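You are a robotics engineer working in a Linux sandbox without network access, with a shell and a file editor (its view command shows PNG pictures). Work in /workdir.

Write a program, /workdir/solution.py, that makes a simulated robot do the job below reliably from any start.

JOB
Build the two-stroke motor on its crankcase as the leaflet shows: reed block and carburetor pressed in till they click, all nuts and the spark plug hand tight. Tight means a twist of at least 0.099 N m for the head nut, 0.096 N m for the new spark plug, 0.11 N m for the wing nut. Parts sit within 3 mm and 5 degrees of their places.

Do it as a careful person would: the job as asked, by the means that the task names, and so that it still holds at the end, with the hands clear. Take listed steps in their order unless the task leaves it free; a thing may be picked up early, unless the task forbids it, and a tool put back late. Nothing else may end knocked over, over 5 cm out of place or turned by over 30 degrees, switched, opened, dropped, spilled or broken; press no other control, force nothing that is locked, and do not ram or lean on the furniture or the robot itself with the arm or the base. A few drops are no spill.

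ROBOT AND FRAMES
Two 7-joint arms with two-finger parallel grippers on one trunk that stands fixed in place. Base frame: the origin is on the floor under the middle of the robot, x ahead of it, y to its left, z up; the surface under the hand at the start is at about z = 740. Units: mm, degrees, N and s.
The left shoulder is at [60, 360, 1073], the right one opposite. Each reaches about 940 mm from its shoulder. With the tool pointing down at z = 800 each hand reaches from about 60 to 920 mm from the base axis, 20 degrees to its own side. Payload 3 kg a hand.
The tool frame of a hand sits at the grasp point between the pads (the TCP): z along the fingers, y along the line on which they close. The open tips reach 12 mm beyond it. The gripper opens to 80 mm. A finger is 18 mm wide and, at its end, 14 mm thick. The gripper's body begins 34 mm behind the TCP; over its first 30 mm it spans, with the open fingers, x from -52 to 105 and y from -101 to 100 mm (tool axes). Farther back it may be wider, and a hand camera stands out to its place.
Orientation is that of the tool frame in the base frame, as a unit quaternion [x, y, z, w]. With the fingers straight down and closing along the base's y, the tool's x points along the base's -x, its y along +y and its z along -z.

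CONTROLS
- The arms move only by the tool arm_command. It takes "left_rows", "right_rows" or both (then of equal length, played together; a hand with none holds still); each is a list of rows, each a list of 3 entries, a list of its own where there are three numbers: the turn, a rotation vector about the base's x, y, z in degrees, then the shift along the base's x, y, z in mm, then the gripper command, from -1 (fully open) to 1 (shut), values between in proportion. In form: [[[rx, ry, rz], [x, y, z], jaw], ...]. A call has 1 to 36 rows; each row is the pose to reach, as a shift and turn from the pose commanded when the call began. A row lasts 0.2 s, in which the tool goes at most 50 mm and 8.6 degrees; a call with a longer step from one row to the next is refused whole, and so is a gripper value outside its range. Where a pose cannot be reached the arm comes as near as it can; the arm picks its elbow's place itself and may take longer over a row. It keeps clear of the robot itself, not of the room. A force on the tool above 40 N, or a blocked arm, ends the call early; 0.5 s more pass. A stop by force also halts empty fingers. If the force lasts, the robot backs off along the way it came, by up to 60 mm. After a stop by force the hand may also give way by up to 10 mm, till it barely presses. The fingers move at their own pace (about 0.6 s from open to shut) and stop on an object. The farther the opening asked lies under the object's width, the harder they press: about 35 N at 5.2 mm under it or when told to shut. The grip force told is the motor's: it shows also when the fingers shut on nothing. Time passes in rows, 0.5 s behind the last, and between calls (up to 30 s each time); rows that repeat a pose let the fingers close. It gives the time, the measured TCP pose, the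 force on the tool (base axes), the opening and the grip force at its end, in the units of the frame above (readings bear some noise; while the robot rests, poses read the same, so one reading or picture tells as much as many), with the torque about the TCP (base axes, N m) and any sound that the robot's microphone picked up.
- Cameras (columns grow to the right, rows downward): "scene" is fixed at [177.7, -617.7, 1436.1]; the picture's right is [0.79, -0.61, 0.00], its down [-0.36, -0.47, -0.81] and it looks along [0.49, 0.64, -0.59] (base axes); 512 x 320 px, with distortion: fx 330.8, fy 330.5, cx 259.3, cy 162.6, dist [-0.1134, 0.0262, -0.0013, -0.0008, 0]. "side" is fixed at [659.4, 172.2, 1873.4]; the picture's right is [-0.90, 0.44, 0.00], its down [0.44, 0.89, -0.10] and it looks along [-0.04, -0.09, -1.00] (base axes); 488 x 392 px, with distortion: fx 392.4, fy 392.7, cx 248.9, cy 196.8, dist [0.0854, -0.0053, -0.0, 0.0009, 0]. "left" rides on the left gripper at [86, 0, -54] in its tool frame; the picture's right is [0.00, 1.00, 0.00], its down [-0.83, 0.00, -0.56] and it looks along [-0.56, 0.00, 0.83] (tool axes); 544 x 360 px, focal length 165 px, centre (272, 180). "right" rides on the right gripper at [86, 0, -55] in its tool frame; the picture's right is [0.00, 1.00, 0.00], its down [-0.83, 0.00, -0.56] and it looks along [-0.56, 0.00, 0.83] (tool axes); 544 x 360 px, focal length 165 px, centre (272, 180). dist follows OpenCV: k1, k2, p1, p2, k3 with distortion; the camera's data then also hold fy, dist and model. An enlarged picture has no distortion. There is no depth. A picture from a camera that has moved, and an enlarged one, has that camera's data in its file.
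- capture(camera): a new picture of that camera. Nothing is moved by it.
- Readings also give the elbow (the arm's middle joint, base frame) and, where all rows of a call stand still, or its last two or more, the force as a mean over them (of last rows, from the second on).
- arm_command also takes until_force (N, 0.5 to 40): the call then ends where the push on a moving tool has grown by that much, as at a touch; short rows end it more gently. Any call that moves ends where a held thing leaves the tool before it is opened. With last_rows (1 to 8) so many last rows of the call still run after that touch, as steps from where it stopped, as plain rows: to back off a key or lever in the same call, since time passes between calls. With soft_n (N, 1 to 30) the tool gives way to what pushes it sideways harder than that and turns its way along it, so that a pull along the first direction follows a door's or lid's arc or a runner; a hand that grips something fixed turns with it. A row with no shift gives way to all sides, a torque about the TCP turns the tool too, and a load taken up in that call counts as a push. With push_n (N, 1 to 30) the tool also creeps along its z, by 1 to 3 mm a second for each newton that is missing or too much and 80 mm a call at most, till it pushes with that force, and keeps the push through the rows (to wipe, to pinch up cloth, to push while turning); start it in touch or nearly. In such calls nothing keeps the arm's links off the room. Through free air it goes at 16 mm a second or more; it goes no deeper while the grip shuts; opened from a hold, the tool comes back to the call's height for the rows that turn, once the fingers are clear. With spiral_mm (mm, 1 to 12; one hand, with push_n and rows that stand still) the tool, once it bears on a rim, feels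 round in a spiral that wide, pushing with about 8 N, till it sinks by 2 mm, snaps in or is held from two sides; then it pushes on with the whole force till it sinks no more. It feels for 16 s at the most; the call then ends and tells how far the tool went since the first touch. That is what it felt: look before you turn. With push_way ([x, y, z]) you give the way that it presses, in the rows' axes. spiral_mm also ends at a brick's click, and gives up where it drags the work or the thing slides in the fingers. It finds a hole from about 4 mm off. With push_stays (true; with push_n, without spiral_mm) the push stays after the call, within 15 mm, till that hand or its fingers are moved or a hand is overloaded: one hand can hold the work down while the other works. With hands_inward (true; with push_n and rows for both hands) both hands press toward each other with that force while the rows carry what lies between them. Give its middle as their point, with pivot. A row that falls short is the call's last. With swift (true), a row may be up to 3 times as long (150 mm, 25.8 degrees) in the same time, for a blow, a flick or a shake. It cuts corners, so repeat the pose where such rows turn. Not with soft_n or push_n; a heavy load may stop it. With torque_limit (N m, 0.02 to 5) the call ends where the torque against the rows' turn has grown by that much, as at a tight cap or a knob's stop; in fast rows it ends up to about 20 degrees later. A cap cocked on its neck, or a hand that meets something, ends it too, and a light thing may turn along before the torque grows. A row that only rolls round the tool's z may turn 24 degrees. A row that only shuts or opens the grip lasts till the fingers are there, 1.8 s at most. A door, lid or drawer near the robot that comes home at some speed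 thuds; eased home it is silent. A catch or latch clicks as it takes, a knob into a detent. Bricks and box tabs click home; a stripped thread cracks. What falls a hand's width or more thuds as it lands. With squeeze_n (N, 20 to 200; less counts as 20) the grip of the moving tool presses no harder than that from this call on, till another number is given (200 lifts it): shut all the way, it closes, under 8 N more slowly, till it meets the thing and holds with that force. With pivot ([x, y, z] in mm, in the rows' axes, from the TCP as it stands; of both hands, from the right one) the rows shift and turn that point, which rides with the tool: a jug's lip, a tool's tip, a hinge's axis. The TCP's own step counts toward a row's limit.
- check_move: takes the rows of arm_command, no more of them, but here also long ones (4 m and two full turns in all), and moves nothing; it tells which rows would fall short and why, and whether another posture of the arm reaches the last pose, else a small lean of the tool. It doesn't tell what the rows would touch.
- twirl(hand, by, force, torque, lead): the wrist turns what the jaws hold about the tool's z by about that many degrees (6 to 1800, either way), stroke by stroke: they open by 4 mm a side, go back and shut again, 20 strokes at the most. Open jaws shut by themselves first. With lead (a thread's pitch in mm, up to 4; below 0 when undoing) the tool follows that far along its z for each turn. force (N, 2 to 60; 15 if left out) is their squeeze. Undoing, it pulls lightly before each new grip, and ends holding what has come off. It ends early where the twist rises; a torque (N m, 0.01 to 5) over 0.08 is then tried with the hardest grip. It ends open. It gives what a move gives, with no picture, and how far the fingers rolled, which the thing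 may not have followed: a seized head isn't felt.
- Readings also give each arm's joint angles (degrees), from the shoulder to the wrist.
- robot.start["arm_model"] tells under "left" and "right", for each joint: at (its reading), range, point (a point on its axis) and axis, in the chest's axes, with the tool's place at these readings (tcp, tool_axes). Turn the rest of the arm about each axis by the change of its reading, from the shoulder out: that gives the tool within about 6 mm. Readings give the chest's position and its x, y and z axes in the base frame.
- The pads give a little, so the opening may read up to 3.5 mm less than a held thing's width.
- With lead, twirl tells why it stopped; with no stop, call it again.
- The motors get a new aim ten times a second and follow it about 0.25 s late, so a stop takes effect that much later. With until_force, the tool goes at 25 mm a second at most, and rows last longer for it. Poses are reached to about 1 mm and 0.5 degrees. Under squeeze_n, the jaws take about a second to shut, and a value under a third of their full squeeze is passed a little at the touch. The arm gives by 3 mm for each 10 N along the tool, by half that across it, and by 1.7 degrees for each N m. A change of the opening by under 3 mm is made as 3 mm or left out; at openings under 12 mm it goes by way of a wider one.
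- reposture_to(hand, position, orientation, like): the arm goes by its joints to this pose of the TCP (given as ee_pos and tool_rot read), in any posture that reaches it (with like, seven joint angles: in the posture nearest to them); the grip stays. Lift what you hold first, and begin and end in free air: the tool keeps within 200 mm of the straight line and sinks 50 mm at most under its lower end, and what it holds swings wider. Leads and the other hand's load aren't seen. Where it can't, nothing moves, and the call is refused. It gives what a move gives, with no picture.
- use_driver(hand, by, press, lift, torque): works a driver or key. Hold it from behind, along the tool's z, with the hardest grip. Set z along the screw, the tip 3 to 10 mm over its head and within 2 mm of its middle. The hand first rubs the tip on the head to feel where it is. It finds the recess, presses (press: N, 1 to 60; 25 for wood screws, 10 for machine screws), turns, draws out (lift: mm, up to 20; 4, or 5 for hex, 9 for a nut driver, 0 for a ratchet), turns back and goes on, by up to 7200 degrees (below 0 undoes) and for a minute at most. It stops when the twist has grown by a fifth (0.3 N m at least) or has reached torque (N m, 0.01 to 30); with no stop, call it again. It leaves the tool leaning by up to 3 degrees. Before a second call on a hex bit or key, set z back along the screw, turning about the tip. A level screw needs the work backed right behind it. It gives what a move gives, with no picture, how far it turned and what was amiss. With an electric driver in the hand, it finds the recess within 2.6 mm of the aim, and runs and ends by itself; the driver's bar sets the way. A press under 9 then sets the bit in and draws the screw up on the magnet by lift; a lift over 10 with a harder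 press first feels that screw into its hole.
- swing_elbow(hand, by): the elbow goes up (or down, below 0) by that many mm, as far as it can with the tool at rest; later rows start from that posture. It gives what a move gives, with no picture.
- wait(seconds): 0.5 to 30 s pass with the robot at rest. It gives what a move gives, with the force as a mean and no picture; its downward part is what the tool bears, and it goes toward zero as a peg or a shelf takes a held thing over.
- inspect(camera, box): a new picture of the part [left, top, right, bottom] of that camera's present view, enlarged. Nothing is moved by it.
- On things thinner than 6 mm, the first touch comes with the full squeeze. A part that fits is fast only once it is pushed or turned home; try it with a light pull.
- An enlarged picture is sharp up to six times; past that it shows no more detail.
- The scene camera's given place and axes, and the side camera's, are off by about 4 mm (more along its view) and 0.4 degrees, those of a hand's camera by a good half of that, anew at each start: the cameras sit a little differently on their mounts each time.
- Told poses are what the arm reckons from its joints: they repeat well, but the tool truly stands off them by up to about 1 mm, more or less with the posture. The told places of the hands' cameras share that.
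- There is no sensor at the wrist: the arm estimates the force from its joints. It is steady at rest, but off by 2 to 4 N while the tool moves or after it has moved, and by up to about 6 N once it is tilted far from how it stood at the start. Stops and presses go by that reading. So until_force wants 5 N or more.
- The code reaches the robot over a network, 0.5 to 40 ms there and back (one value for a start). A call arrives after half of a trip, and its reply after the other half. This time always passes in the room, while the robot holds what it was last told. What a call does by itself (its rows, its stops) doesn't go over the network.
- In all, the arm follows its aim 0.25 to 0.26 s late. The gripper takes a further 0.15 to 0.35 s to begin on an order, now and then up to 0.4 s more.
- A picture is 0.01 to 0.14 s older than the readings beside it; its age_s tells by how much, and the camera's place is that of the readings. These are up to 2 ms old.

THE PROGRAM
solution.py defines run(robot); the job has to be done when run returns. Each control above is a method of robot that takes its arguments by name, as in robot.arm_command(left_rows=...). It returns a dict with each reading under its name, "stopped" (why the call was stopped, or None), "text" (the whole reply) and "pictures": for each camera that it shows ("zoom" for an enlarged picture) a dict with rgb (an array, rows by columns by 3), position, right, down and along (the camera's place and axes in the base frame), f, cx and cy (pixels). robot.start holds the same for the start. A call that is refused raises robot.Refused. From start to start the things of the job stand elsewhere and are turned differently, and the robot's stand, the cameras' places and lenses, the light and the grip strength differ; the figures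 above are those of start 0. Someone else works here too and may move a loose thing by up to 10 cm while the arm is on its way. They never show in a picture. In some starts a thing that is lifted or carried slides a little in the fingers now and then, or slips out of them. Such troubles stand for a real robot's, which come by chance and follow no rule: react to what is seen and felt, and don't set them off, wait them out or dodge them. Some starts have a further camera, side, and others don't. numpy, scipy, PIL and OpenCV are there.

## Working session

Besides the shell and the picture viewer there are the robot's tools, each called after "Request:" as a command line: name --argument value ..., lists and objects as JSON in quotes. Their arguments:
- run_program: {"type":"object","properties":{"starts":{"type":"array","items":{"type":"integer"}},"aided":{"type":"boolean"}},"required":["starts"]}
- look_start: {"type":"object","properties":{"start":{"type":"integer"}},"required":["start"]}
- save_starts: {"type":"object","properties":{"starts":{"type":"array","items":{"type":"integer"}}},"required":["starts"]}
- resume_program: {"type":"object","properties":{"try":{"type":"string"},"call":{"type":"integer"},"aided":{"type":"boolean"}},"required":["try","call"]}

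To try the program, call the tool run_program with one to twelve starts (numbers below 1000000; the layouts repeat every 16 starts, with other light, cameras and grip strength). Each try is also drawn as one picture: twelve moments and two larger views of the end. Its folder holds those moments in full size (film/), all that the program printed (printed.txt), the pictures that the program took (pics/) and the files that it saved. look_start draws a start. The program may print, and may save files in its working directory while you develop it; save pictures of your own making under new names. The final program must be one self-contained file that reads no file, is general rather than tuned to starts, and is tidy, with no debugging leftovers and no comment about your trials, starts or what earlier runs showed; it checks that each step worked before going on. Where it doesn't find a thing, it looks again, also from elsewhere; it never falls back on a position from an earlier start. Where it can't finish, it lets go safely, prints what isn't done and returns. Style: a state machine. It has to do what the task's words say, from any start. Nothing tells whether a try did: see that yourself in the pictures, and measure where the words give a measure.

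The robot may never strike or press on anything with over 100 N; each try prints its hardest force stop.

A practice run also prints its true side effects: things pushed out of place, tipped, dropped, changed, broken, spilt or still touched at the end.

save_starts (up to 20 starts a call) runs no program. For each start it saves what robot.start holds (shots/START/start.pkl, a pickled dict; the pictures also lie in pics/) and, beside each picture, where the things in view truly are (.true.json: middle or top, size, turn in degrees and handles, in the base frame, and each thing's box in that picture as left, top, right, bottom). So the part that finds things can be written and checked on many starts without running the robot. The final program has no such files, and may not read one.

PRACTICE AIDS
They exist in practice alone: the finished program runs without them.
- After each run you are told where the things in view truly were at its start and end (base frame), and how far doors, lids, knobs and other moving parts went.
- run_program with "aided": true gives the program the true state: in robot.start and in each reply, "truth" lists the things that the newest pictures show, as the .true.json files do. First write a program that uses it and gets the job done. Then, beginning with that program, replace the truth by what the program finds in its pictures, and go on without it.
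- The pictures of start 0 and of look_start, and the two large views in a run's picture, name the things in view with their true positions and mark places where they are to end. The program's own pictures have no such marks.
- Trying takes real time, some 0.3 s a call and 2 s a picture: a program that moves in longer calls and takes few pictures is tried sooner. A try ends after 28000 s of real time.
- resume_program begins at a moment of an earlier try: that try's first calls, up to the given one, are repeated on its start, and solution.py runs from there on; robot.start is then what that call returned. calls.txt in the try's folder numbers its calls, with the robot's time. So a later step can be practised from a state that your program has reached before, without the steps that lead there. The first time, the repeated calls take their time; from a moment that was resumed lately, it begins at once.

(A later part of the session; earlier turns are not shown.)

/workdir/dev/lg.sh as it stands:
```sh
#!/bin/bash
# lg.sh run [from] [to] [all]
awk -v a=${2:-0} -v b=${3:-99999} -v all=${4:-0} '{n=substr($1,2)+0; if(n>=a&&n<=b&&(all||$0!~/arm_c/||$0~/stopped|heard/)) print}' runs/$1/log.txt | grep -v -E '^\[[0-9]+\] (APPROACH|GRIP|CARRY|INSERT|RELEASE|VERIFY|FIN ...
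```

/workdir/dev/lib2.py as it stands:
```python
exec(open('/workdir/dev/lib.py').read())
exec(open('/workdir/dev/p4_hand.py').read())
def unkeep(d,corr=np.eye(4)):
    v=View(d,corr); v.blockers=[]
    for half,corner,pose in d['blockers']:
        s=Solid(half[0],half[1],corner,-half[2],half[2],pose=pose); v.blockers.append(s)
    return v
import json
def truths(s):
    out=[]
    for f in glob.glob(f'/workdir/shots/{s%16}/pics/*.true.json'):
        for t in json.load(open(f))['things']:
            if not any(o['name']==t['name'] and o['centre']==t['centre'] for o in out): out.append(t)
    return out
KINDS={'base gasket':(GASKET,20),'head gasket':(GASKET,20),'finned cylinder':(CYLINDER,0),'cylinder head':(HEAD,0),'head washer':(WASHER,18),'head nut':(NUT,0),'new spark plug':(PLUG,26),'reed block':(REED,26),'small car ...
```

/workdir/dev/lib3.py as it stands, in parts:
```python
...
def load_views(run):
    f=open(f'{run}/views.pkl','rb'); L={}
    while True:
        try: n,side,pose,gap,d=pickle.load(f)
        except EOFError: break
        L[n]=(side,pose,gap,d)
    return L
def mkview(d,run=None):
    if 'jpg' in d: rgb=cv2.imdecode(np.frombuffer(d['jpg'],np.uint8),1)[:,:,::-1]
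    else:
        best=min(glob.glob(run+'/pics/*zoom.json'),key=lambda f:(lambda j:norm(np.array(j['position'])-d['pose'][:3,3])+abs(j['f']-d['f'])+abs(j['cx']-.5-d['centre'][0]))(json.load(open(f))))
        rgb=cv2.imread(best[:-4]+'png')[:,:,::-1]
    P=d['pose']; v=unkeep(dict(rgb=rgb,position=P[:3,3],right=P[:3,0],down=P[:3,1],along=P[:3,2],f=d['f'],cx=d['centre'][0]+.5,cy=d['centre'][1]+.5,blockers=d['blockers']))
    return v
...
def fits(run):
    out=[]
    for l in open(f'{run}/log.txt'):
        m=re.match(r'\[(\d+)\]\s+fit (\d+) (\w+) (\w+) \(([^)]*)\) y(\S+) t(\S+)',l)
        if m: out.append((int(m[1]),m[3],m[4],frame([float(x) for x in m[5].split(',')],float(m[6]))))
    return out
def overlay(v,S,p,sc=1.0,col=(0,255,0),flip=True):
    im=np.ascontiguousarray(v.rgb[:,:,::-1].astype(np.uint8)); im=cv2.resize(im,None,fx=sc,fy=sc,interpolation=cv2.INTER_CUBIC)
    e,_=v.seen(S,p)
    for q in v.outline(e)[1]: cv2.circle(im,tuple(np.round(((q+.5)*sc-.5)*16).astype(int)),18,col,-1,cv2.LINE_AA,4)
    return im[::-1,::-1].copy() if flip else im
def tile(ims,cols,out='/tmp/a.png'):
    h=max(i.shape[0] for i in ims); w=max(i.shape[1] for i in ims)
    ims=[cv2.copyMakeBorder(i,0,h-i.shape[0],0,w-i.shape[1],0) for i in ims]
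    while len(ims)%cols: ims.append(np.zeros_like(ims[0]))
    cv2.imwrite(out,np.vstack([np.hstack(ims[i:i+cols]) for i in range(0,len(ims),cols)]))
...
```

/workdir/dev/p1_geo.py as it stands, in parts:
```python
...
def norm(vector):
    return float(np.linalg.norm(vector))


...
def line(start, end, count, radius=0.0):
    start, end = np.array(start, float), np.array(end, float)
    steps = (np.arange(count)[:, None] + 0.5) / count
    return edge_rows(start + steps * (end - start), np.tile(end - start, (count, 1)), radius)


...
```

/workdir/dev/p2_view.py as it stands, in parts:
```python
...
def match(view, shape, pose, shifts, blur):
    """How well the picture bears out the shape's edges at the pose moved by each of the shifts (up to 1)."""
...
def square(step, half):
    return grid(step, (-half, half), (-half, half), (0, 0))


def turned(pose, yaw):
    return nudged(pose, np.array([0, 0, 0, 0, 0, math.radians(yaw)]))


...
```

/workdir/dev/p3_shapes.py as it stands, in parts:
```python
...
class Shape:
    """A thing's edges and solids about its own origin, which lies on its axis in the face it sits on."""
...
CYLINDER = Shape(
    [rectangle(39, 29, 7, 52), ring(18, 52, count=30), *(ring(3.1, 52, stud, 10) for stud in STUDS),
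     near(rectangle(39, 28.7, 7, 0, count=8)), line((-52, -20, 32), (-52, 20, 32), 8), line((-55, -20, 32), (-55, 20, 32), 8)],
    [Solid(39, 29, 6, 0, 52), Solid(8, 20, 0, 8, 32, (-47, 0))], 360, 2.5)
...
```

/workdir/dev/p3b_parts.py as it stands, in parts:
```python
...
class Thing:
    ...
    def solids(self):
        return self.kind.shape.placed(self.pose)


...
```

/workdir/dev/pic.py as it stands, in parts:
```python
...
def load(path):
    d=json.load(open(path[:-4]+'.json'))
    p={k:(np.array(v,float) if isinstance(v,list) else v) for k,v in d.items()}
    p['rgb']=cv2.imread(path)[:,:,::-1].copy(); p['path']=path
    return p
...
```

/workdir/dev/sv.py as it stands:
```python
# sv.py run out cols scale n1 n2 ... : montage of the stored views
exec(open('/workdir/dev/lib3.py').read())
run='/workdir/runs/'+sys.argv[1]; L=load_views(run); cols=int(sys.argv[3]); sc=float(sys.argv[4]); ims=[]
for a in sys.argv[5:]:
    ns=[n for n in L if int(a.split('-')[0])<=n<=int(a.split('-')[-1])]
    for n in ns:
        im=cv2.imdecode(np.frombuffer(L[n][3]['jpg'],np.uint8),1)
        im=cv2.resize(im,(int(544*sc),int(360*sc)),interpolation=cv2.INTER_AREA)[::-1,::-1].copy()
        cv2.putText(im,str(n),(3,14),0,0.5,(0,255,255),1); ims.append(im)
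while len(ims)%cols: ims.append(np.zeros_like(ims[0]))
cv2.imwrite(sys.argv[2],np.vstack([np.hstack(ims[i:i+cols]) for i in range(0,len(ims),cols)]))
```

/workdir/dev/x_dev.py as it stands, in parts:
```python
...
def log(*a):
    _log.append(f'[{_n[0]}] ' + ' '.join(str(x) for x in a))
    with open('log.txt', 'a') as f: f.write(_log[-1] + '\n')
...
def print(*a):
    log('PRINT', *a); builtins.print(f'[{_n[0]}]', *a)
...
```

```bash
cd /workdir; W=260 dev/lg.sh 036_start1 30 90; python dev/sv.py 036_start1 /tmp/a.png 3 1.0 67 71 76 79 87; python - <<'E'
import json,glob
for s in range(16):
    for f in sorted(glob.glob(f'/workdir/shots/{s}/pics/*side.true.json')+glob.glob(f'/workdir/shots/{s}/pics/*scene.true.json'))[:1]:
        t=json.load(open(f))
        t=t['things'] if isinstance(t,dict) and 'things' in t else t
        print(s,[(x['name'][:9],x.get('centre'),x.get('yaw')) for x in t if 'cylinder' in x['name'] and 'head' not in x['name'] or 'plug' in x['name']])
E
```

```text
[43] found 19 
[43] CHOOSE base gasket 0
[43] plan left 27 (705.61,419.05,760.64) y76.3 t0.0 hold (0.00,0.00,4.50) y0.0 t0.0 rock 0.0 yaw 0 rel 57.5 spot False
[45] fit 1 approach GASKET (705.02,418.23,760.58) y76.3 t0.0 moved [-0.59 0.68 -0.05 -0. 0. -0.04] [0.8]
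[49] fit 2 grip GASKET (705.15,418.87,760.14) y76.3 t0.0 moved [0.12 0.64 -0.44 0. -0. 0.01] [0.75]
[49] NOTE before [-0.21 0.23 5.04] plan [0. 0. 4.5]
[52] fit 3 study_hold GASKET (705.43,418.66,784.76) y76.2 t0.3 moved [0.01 -0.05 0. 0.05 -0.31 -0.1 ] [0.77]
[52] NOTE held [-0.16 -0.02 5.03] slid [0.05 -0.02 -0. ] [0.29 -0.12 0.1 ] 0.77
[54] fit 4 study_hold GASKET (735.03,79.06,947.32) y-90.1 t0.2 moved [0.01 0. -0. 0.01 -0.03 0. ] [0.74]
[54] NOTE held [-0.16 -0.02 5.03] slid [0. 0.01 0. ] [-0.03 0.01 -0. ] 0.74
[55] fit 5 register ? (735.07,79.73,820.51) y-90.2 t0.0 moved [0.05 -0.02 -0.02 0. 0. -0.01] [0.78]
[57] fit 6 study_hold GASKET (734.82,79.62,921.04) y-90.0 t0.3 moved [0.01 -0.01 -0.02 0.02 0.01 0.02] [0.73]
[57] NOTE held [-0.17 -0.01 5.06] slid [-0.01 0.01 0.02] [0.01 0.02 -0.02] 0.73
[59] NOTE first down to 85.83 False
[60] NOTE down to 46.33 of 46.04
[65] fit 7 verify GASKET (735.34,79.71,820.20) y-89.9 t0.2 moved [0.27 -0.02 -0.31 0.13 0.16 0.25] [0.68]
[65] NOTE verify [0.02 0.27 -0.31] [0.13 0.16 0.25] 0.68
[65] TRUTH ('base gasket', [735.0, 80.0, 821.0], 90.0, 0, [820.0, 822.0]) ('head gasket', [677.0, 302.0, 761.0], -103.0, 0, [760.0, 762.0])
[65] CHOOSE cylinder 1
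[65] plan left 48 (851.90,194.13,740.23) y103.2 t0.0 hold (27.30,0.00,46.38) y90.0 t10.0 rock 0.0 yaw 0 rel 18.1 spot False
[67] fit 8 approach CYLINDER (851.88,194.21,740.20) y103.1 t0.0 moved [-0.02 0.08 -0.03 0. -0. -0.12] [0.71]
[71] fit 9 grip CYLINDER (851.73,193.73,739.60) y103.3 t0.0 moved [-0.15 -0.48 -0.6 -0. -0. 0.23] [0.72]
[71] NOTE before [-8.47 27.9 45.2 ] plan [-8.05 27.3 45.68]
[74] fit 10 study_hold CYLINDER (851.46,192.48,764.87) y103.2 t0.2 moved [0.41 -1.48 -0.26 -0.04 -0.18 -0.18] [0.67]
[74] NOTE held [-8.45 28.84 45.46] slid [0.02 1.54 0.26] [-0.11 0.16 0.16] 0.67
[76] fit 11 study_hold CYLINDER (735.63,79.57,946.74) y-90.6 t0.3 moved [0.11 -0.16 -0.12 -0.22 -0.03 -0.05] [0.67]
[76] NOTE held [-8.58 28.68 45.55] slid [-0.13 -0.16 0.1 ] [0.21 -0.03 0.09] 0.67
[77] fit 12 register ? (735.13,79.61,820.50) y-90.1 t0.0 moved [0.06 -0.13 -0.01 0. -0. 0.01] [0.62]
[79] fit 13 study_hold CYLINDER (735.23,79.77,921.50) y-90.2 t0.3 moved [-0. -0.02 0.01 -0.02 0. -0.05] [0.64]
[79] NOTE held [-8.58 28.66 45.55] slid [0. -0.02 -0.01] [0.01 0. 0.05] 0.64
[81] NOTE first down to 84.97 False
[82] NOTE down to 16.05 of 16.58
[87] fit 14 verify CYLINDER (735.09,79.58,821.46) y-90.1 t0.4 moved [-0.04 -0.03 -0.55 0.25 0.3 0.09] [0.57]
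[87] NOTE verify [0.03 -0.04 -0.55] [0.25 0.3 0.09] 0.57
[87] TRUTH ('finned cylinder', [735.0, 72.0, 848.0], 90.0, 0, [822.0, 874.0]) ('cylinder head', [827.0, 397.0, 754.0], -112.0, 0, [740.0, 768.0])
[87] CHOOSE head gasket 2
[87] plan left 6 (677.36,302.36,760.81) y76.4 t0.0 hold (0.00,0.00,4.50) y180.0 t0.0 rock 0.0 yaw 180 rel 9.0 spot False
[89] fit 15 approach GASKET (677.07,301.97,760.76) y76.3 t0.0 moved [-0.29 -0.39 -0.04 0. -0. -0.11] [0.76]
0 [('finned cy', [785.0, 240.0, 766.0], -101.0), ('new spark', [929.0, -164.0, 789.0], -106.0)]
1 [('finned cy', [850.0, 202.0, 766.0], -77.0), ('new spark', [844.0, -137.0, 789.0], -73.0)]
2 [('finned cy', [849.0, 174.0, 766.0], -81.0), ('new spark', [936.0, -177.0, 789.0], -124.0)]
3 [('finned cy', [800.0, 249.0, 766.0], -72.0), ('new spark', [885.0, -161.0, 789.0], -98.0)]
4 [('finned cy', [809.0, 272.0, 766.0], -95.0), ('new spark', [911.0, -184.0, 789.0], -111.0)]
5 [('finned cy', [815.0, 56.0, 766.0], -112.0), ('new spark', [856.0, -392.0, 789.0], -65.0)]
6 [('finned cy', [821.0, 212.0, 766.0], -99.0), ('new spark', [899.0, -150.0, 789.0], -102.0)]
7 [('finned cy', [816.0, 241.0, 766.0], -103.0), ('new spark', [879.0, -197.0, 789.0], -100.0)]
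8 [('finned cy', [825.0, 205.0, 766.0], -62.0), ('new spark', [827.0, -198.0, 789.0], -78.0)]
9 [('finned cy', [829.0, 232.0, 766.0], -103.0), ('new spark', [878.0, -142.0, 789.0], -92.0)]
10 [('finned cy', [820.0, 228.0, 766.0], -79.0), ('new spark', [871.0, -139.0, 789.0], -93.0)]
11 [('finned cy', [859.0, 226.0, 766.0], -85.0), ('new spark', [896.0, -180.0, 789.0], -113.0)]
12 [('finned cy', [822.0, 264.0, 766.0], -61.0), ('new spark', [837.0, -179.0, 789.0], -85.0)]
13 [('finned cy', [826.0, 219.0, 766.0], -106.0), ('new spark', [913.0, -166.0, 789.0], -80.0)]
14 [('finned cy', [836.0, 249.0, 766.0], -65.0), ('new spark', [867.0, -131.0, 789.0], -95.0)]
15 [('finned cy', [833.0, 266.0, 766.0], -80.0), ('new spark', [858.0, -126.0, 789.0], -101.0)]
```

View /tmp/a.png

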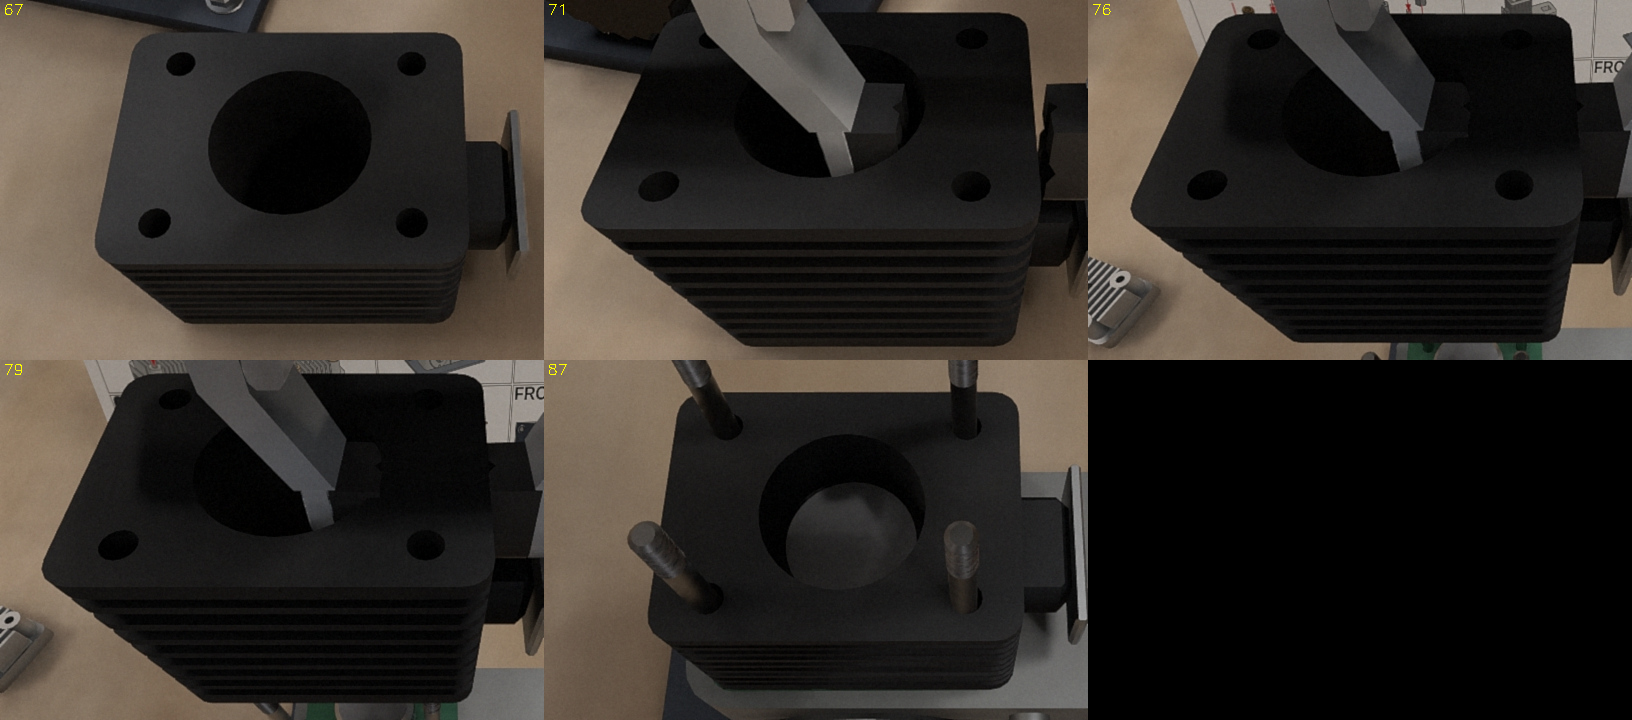

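```bash
cd /workdir; cat > dev/t17.py <<'E'
exec(open('/workdir/dev/lib3.py').read())
EXH=Shape([*(line((x,-20,32),(x,20,32),10) for x in (-52,-55)), *(line((-40,y,29),(-51,y,29),5) for y in (-13,13)),
   *(line((-53.5,y,9),(-53.5,y,31),5) for y in (-20,20))], CYLINDER.solids[:1],360,2.0,0.5)
ims=[]
for s in (1,2,3,5,8,10,11,13):
    run=f'/workdir/runs/036_start{s}'; L=load_views(run)
    n,who,_,p=[f for f in fits(run) if f[2]=='CYLINDER' and f[1]=='approach'][0]
    if s==1: p=turned(p,180)
    v=mkview(L[n][3]); ims.append(overlay(v,EXH,p,0.75))
    sv=[m for m in L if m<n and L[m][0]=='left'][-0:]
    big=[m for m in L if m<n and mkview(L[m][3]).size[0]>600]
    out=[]
    for w in [v]+[mkview(L[m][3]) for m in big]:
        out.append([round(float(match(w,EXH,q,square(1,1),1.2).max()),2) for q in (p,turned(p,180))])
    print(s,out)
tile(ims,4)
E
python dev/t17.py
```

```text
1 [[0.37, 0.0], [0.0, 0.12], [0.46, 0.5]]
2 [[0.56, 0.0], [0.0, 0.1], [0.46, 0.49]]
3 [[0.51, 0.0], [0.0, 0.0], [0.41, 0.17]]
5 [[0.49, 0.01], [0.0, 0.0], [0.5, -0.02]]
8 [[0.4, 0.0], [0.0, 0.06], [0.44, 0.4]]
10 [[0.49, 0.0], [0.0, 0.01], [0.45, 0.2]]
11 [[0.57, 0.01], [0.0, 0.01], [0.53, 0.03]]
13 [[0.55, 0.0], [0.0, 0.06], [0.57, 0.03]]
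```

View /tmp/a.png

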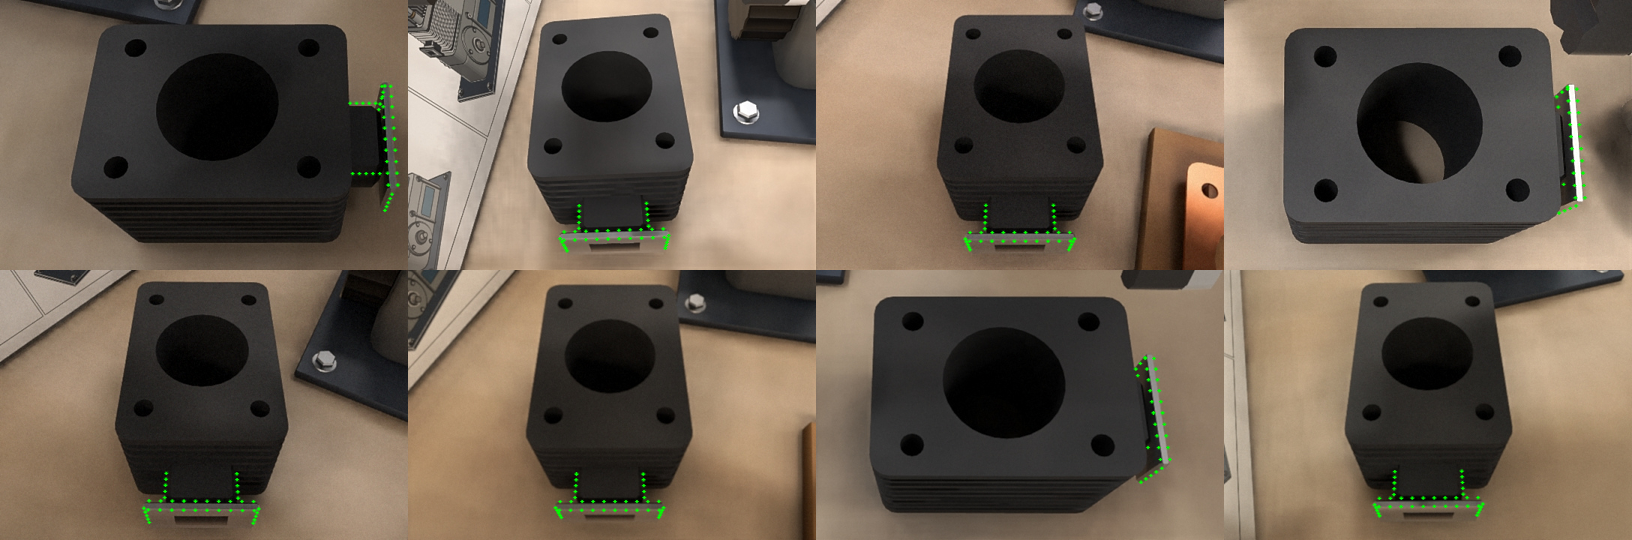

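```bash
cd /workdir; W=200 dev/lg.sh 036_start11 350 395 1 | grep -v -E "arm_c r [0-9][0-9]"; python dev/sv.py 036_start11 /tmp/a.png 4 0.75 353-358 380-392
```

```text
[350] fit 94 approach PLUG (895.71,-180.52,764.98) y-22.9 t0.0 moved [0.1 0.15 0.01 -0. -0. 2.19] [0.63]
[351] arm_c r 1 [894.6, -181.3, 878.9] F [-0.9, -0.2, 0.8] M [-0.09, 0.1, 0.09] gap 27.4 0.0 t 1145.0 
[352] arm_c r 3 [895.8, -180.4, 839.1] F [1.5, 1.0, 0.3] M [-0.15, 0.19, -0.06] gap 27.4 0.1 t 1146.1 
[353] arm_c r 9 {'until_force': 10} [895.4, -180.1, 803.7] F [-0.3, -0.6, 1.6] M [-0.02, 0.13, 0.11] gap 27.4 0.1 t 1148.5 
[354] fit 95 grip PLUG (895.93,-180.63,765.26) y-23.2 t0.0 moved [0.22 -0.11 0.28 -0. 0. -0.33] [0.69]
[355] arm_c r 1 {'until_force': 8} [896.8, -180.8, 803.8] F [-0.9, -0.3, 0.8] M [-0.11, 0.12, -0.03] gap 27.4 0.1 t 1149.3 
[356] fit 96 grip PLUG (895.95,-180.64,765.40) y-23.4 t0.0 moved [0.02 -0.01 0.14 -0. 0. -0.18] [0.65]
[356] NOTE before [-19.33 0.06 33. ] plan [-19.45 0. 33.68]
[357] arm_c r 1 {'squeeze_n': 200.0} [896.9, -180.9, 803.8] F [-0.5, 0.2, 0.7] M [-0.12, 0.16, -0.01] gap 14.8 34.2 t 1150.6 
[358] arm_c r 1 [896.9, -180.9, 803.7] F [-0.4, 0.2, 0.7] M [-0.13, 0.17, -0.01] gap 26.6 0.0 t 1151.5 
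[359] arm_c r 4 [896.8, -181.1, 878.8] F [0.3, -1.6, 1.8] M [0.11, 0.27, 0.08] gap 26.6 0.0 t 1153.0 
[359] PRINT spark plug: the grip missed it
[359] SURVEY spark plug 12
[361] arm_c r 2 [669.0, -261.6, 1055.2] F [0.7, 0.3, 0.6] M [-0.01, 0.18, -0.13] gap 79.9 0.0 t 1159.7 
[367] arm_c l 10 [668.5, 420.1, 1055.4] F [1.1, 0.1, 0.3] M [0.09, 0.26, 0.14] gap 79.9 0.1 t 1171.7 
[371] found 6 [('pleated filter', array([744., -232.])), ('filter cover', array([746., -331.])), ('filter dish', array([743., -150.])), ('reed block', array([869., -243.])), ('carburetor', array([841.
[371] CHOOSE spark plug 12
[371] PRINT spark plug: not found
[371] plan right 29 (895.95,-180.64,765.40) y-23.4 t0.0 hold (0.00,0.00,38.89) y-165.0 t30.0 rock 0.0 yaw 45 rel 0.0 spot False
[371] SURVEY spark plug 12
[372] arm_c l 10 [390.1, 329.3, 1112.9] F [0.8, 0.0, -0.9] M [-0.01, 0.18, 0.18] gap 79.9 0.1 t 1180.7 
[381] arm_c l 12 [798.8, 240.5, 1054.5] F [0.9, -1.1, 0.9] M [0.06, 0.11, 0.2] gap 79.9 0.1 t 1197.4 
[387] found 7 
[387] CHOOSE spark plug 12
[387] plan right 29 (895.56,-181.70,765.02) y-8.4 t0.0 hold (0.00,0.00,38.89) y180.0 t30.0 rock 0.0 yaw 60 rel 0.0 spot False
[388] arm_c l 12 [390.0, 329.7, 1112.4] F [0.9, -1.6, -0.7] M [0.24, 0.25, 0.13] gap 79.9 0.1 t 1207.8 
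[390] fit 97 approach PLUG (895.89,-181.43,765.02) y-6.1 t0.0 moved [0.33 0.27 0.01 0. -0. 2.35] [0.62]
[391] arm_c r 1 [895.4, -181.7, 878.9] F [0.2, 0.0, 1.5] M [-0.02, 0.23, -0.05] gap 27.0 0.1 t 1216.0 
[392] arm_c r 2 [895.7, -180.7, 838.7] F [-1.4, -0.3, -0.1] M [-0.12, 0.02, -0.02] gap 27.0 0.1 t 1217.1 
[393] arm_c r 9 {'until_force': 10} [895.9, -181.2, 803.7] F [-1.0, -0.4, 0.4] M [-0.02, -0.08, 0.02] gap 27.0 0.1 t 1219.4 
[394] fit 98 grip PLUG (896.03,-181.11,765.64) y-6.3 t0.0 moved [0.14 0.33 0.62 -0. 0. -0.21] [0.67]
[394] NOTE before [-18.26 -0.09 33.35] plan [-19.45 0. 33.68]
[395] arm_c r 1 {'squeeze_n': 200.0} [895.9, -181.4, 804.7] F [0.4, -0.6, 2.2] M [0.02, 0.03, -0.06] gap 9.2 34.8 t 1220.7 
```

View /tmp/a.png

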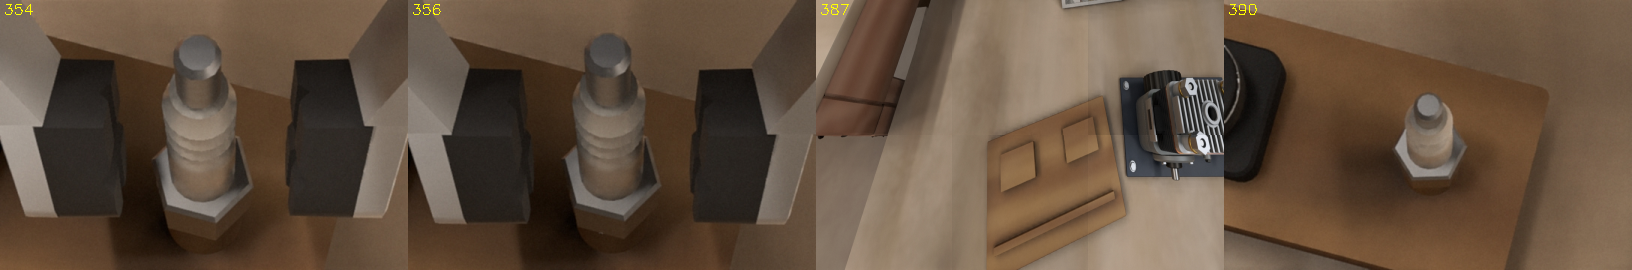

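```bash
cd /workdir; python - <<'E'
import re,glob,numpy as np
for f in sorted(glob.glob('runs/*/log.txt')):
    cur='';out=[];nparts=0
    for l in open(f):
        m=re.match(r'\[\d+\] (GRIP|CARRY|INSERT) (.*) \d+$',l)
        if m: cur=m[1][0]+':'+m[2][-9:]; nparts+= m[1]=='GRIP'
        m=re.match(r'\[(\d+)\]\s+NOTE held \[(.*?)\] slid \[(.*?)\] \[(.*?)\]',l)
        if m:
            d=np.array(m[3].split(),float); r=np.array(m[4].split(),float)
            if 'reed' not in cur and 'd block' not in cur and (np.linalg.norm(d)>1.8 or np.linalg.norm(r[:2])>3): out.append(f'{m[1]} {cur} {d.round(1)} {r.round()}')
        if 'left the tool' in l or 'not where' in l or 'slipped' in l: out.append(l[:6]+cur+' '+('LEFT' if 'left the' in l else l[-20:-1]))
    if nparts: print(f.split('/')[1],nparts,out)
E
```

```text
009_start3 2 ['[76]  C:cylinder LEFT', '[76] PC:cylinder LEFT', '[76] PC:cylinder der: it slipped out']
010_start0 4 []
010_start2 10 []
010_start4 6 []
010_start6 3 []
012_start0 9 []
012_start4 9 []
012_start7 9 []
012_start9 9 ['198 G:washer [ 0.   0.  -0.4] [-3. -1.  0.]']
013_start7 1 []
014_start7 1 []
015_start0 14 ['345 G:park plug [ -0.   -0.8 -12.4] [  0. -16.   0.]', '347 C:park plug [ 0.  -0.4  5. ] [ 1. 13.  0.]', '350 I:park plug [-0.   2.9 -9.6] [ -3. -13.  -2.]']
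015_start3 4 ['[69] PI:se gasket r: not where it was', '92 G:cylinder [0.  1.8 1.1] [-3.  0.  0.]', '[139] C:nder head LEFT', '[139] C:nder head one: it slipped out']
015_start5 8 []
015_start9 8 []
016_start0 5 ['[438] G:eed block k: not where it was']
018_start0 1 []
019_start0 7 []
020_start0 1 []
021_start0 1 []
023_start0 1 ['514 C:wing nut [-1.8 -0.5 -0.3] [ 2.  0. -1.]']
025_start0 1 []
026_start0 1 []
027_start0 1 []
035_start0 1 []
036_start1 19 []
036_start10 20 []
036_start11 22 []
036_start13 17 ['[116] I:ad gasket d: not where it was']
036_start2 20 []
036_start3 20 []
036_start5 22 ['79 G:cylinder [-1.  -1.6 -0.3] [0. 0. 0.]', '393 G:arburetor [-1.4 -0.1  1.8] [-1.  0.  1.]']
036_start8 19 []
```

```bash
cd /workdir; W=260 dev/lg.sh 036_start5 404 413 1; W=250 dev/lg.sh 036_start13 484 512 1 | grep -v " fit "; ls runs/036_start5 | grep -v "^f[0-9]" | head -40; ls runs/036_start5/film
```

```text
[404] arm_c r 2 [733.8, -222.6, 908.4] F [1.8, 0.6, -0.8] M [-0.21, 0.4, -0.04] gap 20.2 0.0 t 1323.2 
[405] arm_c r 2 [732.7, -223.2, 942.2] F [2.7, 0.3, -0.3] M [-0.09, 0.25, -0.32] gap 20.2 0.0 t 1324.2 
[406] arm_c r 1 [732.9, -222.9, 943.0] F [2.8, 0.5, 0.2] M [-0.06, 0.47, -0.11] gap 79.8 0.1 t 1325.3 
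[407] fit 113 verify CARBURETOR (735.52,-220.82,841.62) y-88.3 t0.1 moved [-0.06 0.09 0.69 -0.01 0.03 1.75] [0.73]
[407] NOTE verify [-0.09 -0.06 0.69] [-0.01 0.03 1.75] 0.73
[407] TRUTH
[407] CHOOSE filter dish 15
[407] plan right 23 (852.34,-266.60,739.61) y-0.0 t0.0 hold (0.00,0.00,15.38) y150.0 t10.0 rock 0.0 yaw 330 rel 0.0 spot False
[408] arm_c r 8 [852.6, -267.3, 830.5] F [1.2, 0.3, 1.5] M [-0.03, 0.22, -0.08] gap 79.8 0.0 t 1328.0 
[409] fit 114 approach DISH (851.65,-265.72,739.64) y-0.0 t0.0 moved [0.52 -0.32 0.03 0. 0. -0. ] [0.82]
[410] arm_c r 1 [852.3, -267.0, 829.7] F [1.0, 0.0, 1.4] M [0.01, 0.2, 0.06] gap 71.8 0.0 t 1329.3 
[411] arm_c r 3 [851.5, -265.4, 790.5] F [1.0, 0.9, 2.9] M [-0.03, 0.11, 0.0] gap 71.8 0.1 t 1330.5 
[412] arm_c r 9 {'until_force': 10} [852.0, -263.5, 800.0] F [1.9, 0.5, -0.1] M [0.05, 0.23, -0.26] gap 71.8 0.0 t 1332.8 the right forearm leant on something, up to 45 N hardest press of base, trunk or arm so far: 45 N stops so far: 1 stopped in row 5 (right 
[413] arm_c r 4 [851.8, -263.7, 874.9] F [1.3, -0.3, 0.6] M [0.06, 0.2, -0.17] gap 71.8 0.1 t 1334.2 hardest press of base, trunk or arm so far: 45 N stops so far: 1
[413] PRINT filter dish: the fingers met something: stopped in row 5 (right hand): the arm was blocked (forearm on something outside)
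[413] SURVEY filter dish 15
[486] arm_c l 14 {'until_force': 8} [735.6, 80.0, 933.4] F [2.7, 2.1, 1.3] M [-0.15, 0.26, 0.17] gap 27.9 0.2 t 1350.8 
[486] SCREW spark plug 12
[487] twirl l 0 {'by': 1800, 'force': 15, 'torque': 0.16, 'lead': 1.0} [735.5, 79.5, 930.9] F [3.2, 1.0, 1.6] M [-0.31, 0.41, 0.02] gap 28.5 0.0 t 1416.0 fingers rolled: 1080.0 strokes: 7
[487] NOTE screwed to 2.5
[488] twirl l 0 {'by': 1800, 'force': 15, 'torque': 0.16, 'lead': 1.0} [735.4, 79.4, 929.3] F [2.1, 2.0, 0.8] M [-0.21, 0.29, 0.15] gap 25.5 0.0 t 1460.8 fingers rolled: 354.0 strokes: 5 stopped: the twist at the wrist rose to the torque asked for
[488] NOTE screwed to 0.91
[489] arm_c l 1 [735.4, 79.4, 929.3] F [2.1, 2.0, 0.8] M [-0.21, 0.3, 0.15] gap 25.5 0.1 t 1461.5 
[490] arm_c l 2 [735.5, 79.6, 939.0] F [1.9, 0.9, -1.3] M [-0.14, 0.16, -0.09] gap 25.5 0.1 t 1462.4 
[491] arm_c l 2 [735.6, 79.6, 974.1] F [1.6, 2.2, -1.3] M [-0.28, 0.23, -0.08] gap 25.5 0.0 t 1463.3 
[492] arm_c l 1 [735.7, 79.7, 974.2] F [1.1, 3.4, -0.7] M [-0.37, 0.1, -0.1] gap 79.5 0.1 t 1464.8 
[493] NOTE verify [0.03 0.1 0.04] [0.08 0.06 -12.76] 0.66
[493] TRUTH ('new spark plug', [736.0, 80.0, 926.0], -103.0, 0, [893.0, 959.0])
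[493] CHOOSE reed block 13
[493] plan right 44 (925.35,-229.41,764.71) y-78.8 t0.0 hold (0.00,0.00,25.48) y-105.0 t40.0 rock 0.0 yaw 225 rel 0.0 spot (535.55,0.00,759.87) y-90.1 t0.0
[494] arm_c l 15 [390.0, 329.0, 1113.4] F [4.3, 1.0, 0.5] M [0.0, 0.47, 0.07] gap 79.5 0.1 t 1469.7 
[495] arm_c r 30 [925.0, -228.7, 864.5] F [1.3, 0.4, -0.3] M [-0.15, 0.07, -0.01] gap 79.5 0.0 t 1476.5 
[497] arm_c r 1 [925.0, -229.1, 864.8] F [1.1, 0.3, -0.1] M [-0.07, 0.1, 0.03] gap 42.6 0.1 t 1477.7 
[498] arm_c r 2 [925.3, -232.0, 824.8] F [0.1, 0.6, 0.4] M [-0.22, 0.18, 0.29] gap 42.6 0.0 t 1478.6 
[499] arm_c r 9 {'until_force': 10} [925.0, -232.1, 790.1] F [0.1, -1.5, 0.6] M [0.03, 0.31, 0.58] gap 42.6 0.0 t 1480.9 
[501] arm_c r 1 {'until_force': 8} [925.6, -231.5, 790.3] F [0.1, -1.5, 0.5] M [-0.01, 0.23, 0.58] gap 42.6 0.1 t 1481.8 
[502] NOTE before [-15.97 0.2 19.46] plan [-16.38 0. 19.52]
[503] arm_c r 1 {'squeeze_n': 20} [925.9, -231.5, 791.2] F [0.3, -1.4, 1.1] M [-0.1, 0.22, 0.53] gap 23.4 12.7 t 1483.4 
[504] arm_c r 5 [926.7, -231.3, 816.8] F [0.6, -1.0, 0.2] M [0.19, 0.25, 0.28] gap 20.7 18.5 t 1484.9 
[505] NOTE held [-18.33 -3.12 19.24] slid [-2.36 -3.12 -0.22] [2.89 1.19 -2.79] 0.45
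[506] arm_c r 26 [638.9, -63.8, 870.5] F [1.9, -0.1, 1.5] M [0.1, 0.2, 0.29] gap 20.7 18.0 t 1489.5 
[507] NOTE held [-19.96 -1.98 21.3 ] slid [-1.63 1.14 2.05] [0.81 2.2 -1.05] 0.42
[507] SET_DOWN reed block 13
[508] arm_c r 10 [634.2, -61.7, 866.9] F [1.3, -0.9, 1.4] M [0.36, 0.14, 0.32] gap 20.7 18.4 t 1490.3 
[509] arm_c r 36 {'until_force': 6} [629.0, -61.7, 862.4] F [2.2, -0.6, 1.4] M [0.11, 0.31, 0.07] gap 20.7 18.0 t 1492.9 
[510] arm_c r 36 {'until_force': 6} [626.7, -60.3, 860.6] F [2.0, 0.1, 1.8] M [0.03, 0.2, 0.18] gap 20.7 17.8 t 1493.6 
[510] PRINT lution.py", line 1588, in g
[510] END 1941
calls.txt
film
film.png
first.pkl
log.txt
pics
printed.txt
solution.py
state_118.pkl
state_143.pkl
state_165.pkl
state_188.pkl
state_211.pkl
state_232.pkl
state_258.pkl
state_282.pkl
state_306.pkl
state_330.pkl
state_359.pkl
state_383.pkl
state_407.pkl
state_424.pkl
state_43.pkl
state_446.pkl
state_474.pkl
state_496.pkl
state_514.pkl
state_536.pkl
state_66.pkl
state_92.pkl
views.pkl
00_0s.png
01_28s.png
02_94s.png
03_149s.png
04_192s.png
05_240s.png
06_335s.png
07_463s.png
08_702s.png
09_931s.png
10_1333s.png
11_1527s.png
```

```bash
cd /workdir; grep -E "^\[(506|508|509|510)\] +arm" runs/036_start13/log.txt | cut -c1-500; grep -n -E "^(50[5-9]|510)" runs/036_start13/calls.txt | cut -c1-300; python - <<'E'
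import pickle,cv2,numpy as np
np.set_printoptions(precision=3,suppress=True,linewidth=200)
d=pickle.load(open('runs/036_start5/first.pkl','rb'))
print(d['arm_model']['right']); print(d['right_joint angles'],d['right_elbow'])
a=cv2.imread('runs/036_start5/film/10_1333s.png'); b=cv2.imread('runs/036_start5/film/11_1527s.png'); print(a.shape)
cv2.imwrite('/tmp/a.png',cv2.resize(a,None,fx=2,fy=2,interpolation=cv2.INTER_CUBIC))
E
```

```text
[506]     arm_c r 26  [638.9, -63.8, 870.5] F [1.9, -0.1, 1.5] M [0.1, 0.2, 0.29] gap 20.7 18.0 t 1489.5 
[508]     arm_c r 10  [634.2, -61.7, 866.9] F [1.3, -0.9, 1.4] M [0.36, 0.14, 0.32] gap 20.7 18.4 t 1490.3 
[509]     arm_c r 36 {'until_force': 6} [629.0, -61.7, 862.4] F [2.2, -0.6, 1.4] M [0.11, 0.31, 0.07] gap 20.7 18.0 t 1492.9 
[510]     arm_c r 36 {'until_force': 6} [626.7, -60.3, 860.6] F [2.0, 0.1, 1.8] M [0.03, 0.2, 0.18] gap 20.7 17.8 t 1493.6 
505:505 1484.9 s inspect
506:506 1489.5 s arm_command
507:507 1489.5 s inspect
508:508 1490.3 s arm_command
509:509 1492.9 s arm_command
510:510 1493.6 s arm_command
{'at': [0.36, -20.15, -0.8, 133.04, -0.24, 67.07, -0.29], 'range': [[-164.0, 164.0], [-99.0, 99.0], [-164.0, 164.0], [6.0, 174.0], [-164.0, 164.0], [-33.0, 179.0], [-209.0, 119.0]], 'point': [[60.0, -360.0, 0.0], [60.0, -360.0, 0.0], [-48.8, -360.7, 296.7], [28.6, -361.3, 325.1], [414.5, -363.6, 251.7], [414.5, -363.6, 251.7], [502.5, -364.0, 144.8]], 'axis': [[0.0, 0.0, 1.0], [-0.0063, 1.0, 0.0], [-0.3444, -0.0022, 0.9388], [0.0068, 1.0, 0.0048], [0.9212, -0.0044, -0.389], [0.0051, 1.0, 0.001], [0.0007, 0.001, -1.0]], 'slides': [False, False, False, False, False, False, False], 'tcp': [502.6, -363.9, 44.8], 'tool_axes': [[-1.0, 0.0001, -0.0007], [0.0001, 1.0, 0.001], [0.0007, 0.001, -1.0]]}
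[0.4, -20.1, -0.8, 133.0, -0.2, 67.1, -0.3] [29.0, -360.9, 1398.1]
(400, 640, 3)
```

View /tmp/a.png

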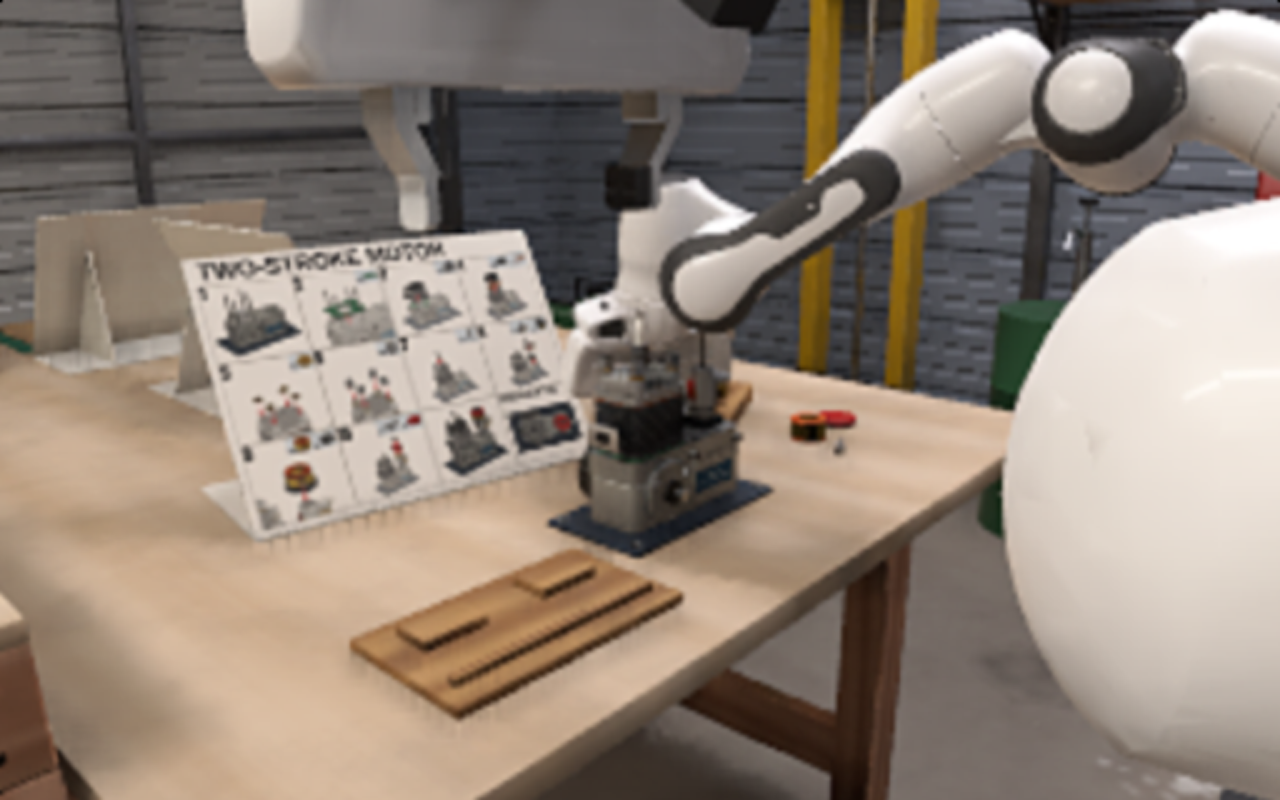

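```bash
cd /workdir; python - <<'E'
import pickle,cv2,numpy as np,glob
d=pickle.load(open('runs/036_start5/first.pkl','rb'))
print(d['arm_model']['left']['axis'],d['arm_model']['left']['range'])
f=sorted(glob.glob('runs/036_start5/film/*.png'))
a=cv2.imread(f[3]); b=cv2.imread(f[5]); c=cv2.imread('start0/pics/000_side.png'); c=cv2.resize(c,(498,400))
cv2.imwrite('/tmp/a.png',np.hstack([a,b,c]))
E
```

```text
[[0.0, 0.0, -1.0], [0.3532, 0.9356, 0.0], [-0.1507, 0.0569, -0.9869], [0.4381, 0.8988, -0.0151], [-0.8535, 0.4212, 0.3069], [0.4426, 0.8967, 0.0002], [0.0003, -0.0003, 1.0]] [[-164.0, 164.0], [-99.0, 99.0], [-164.0, 164.0], [6.0, 174.0], [-164.0, 164.0], [-33.0, 179.0], [-209.0, 119.0]]
```

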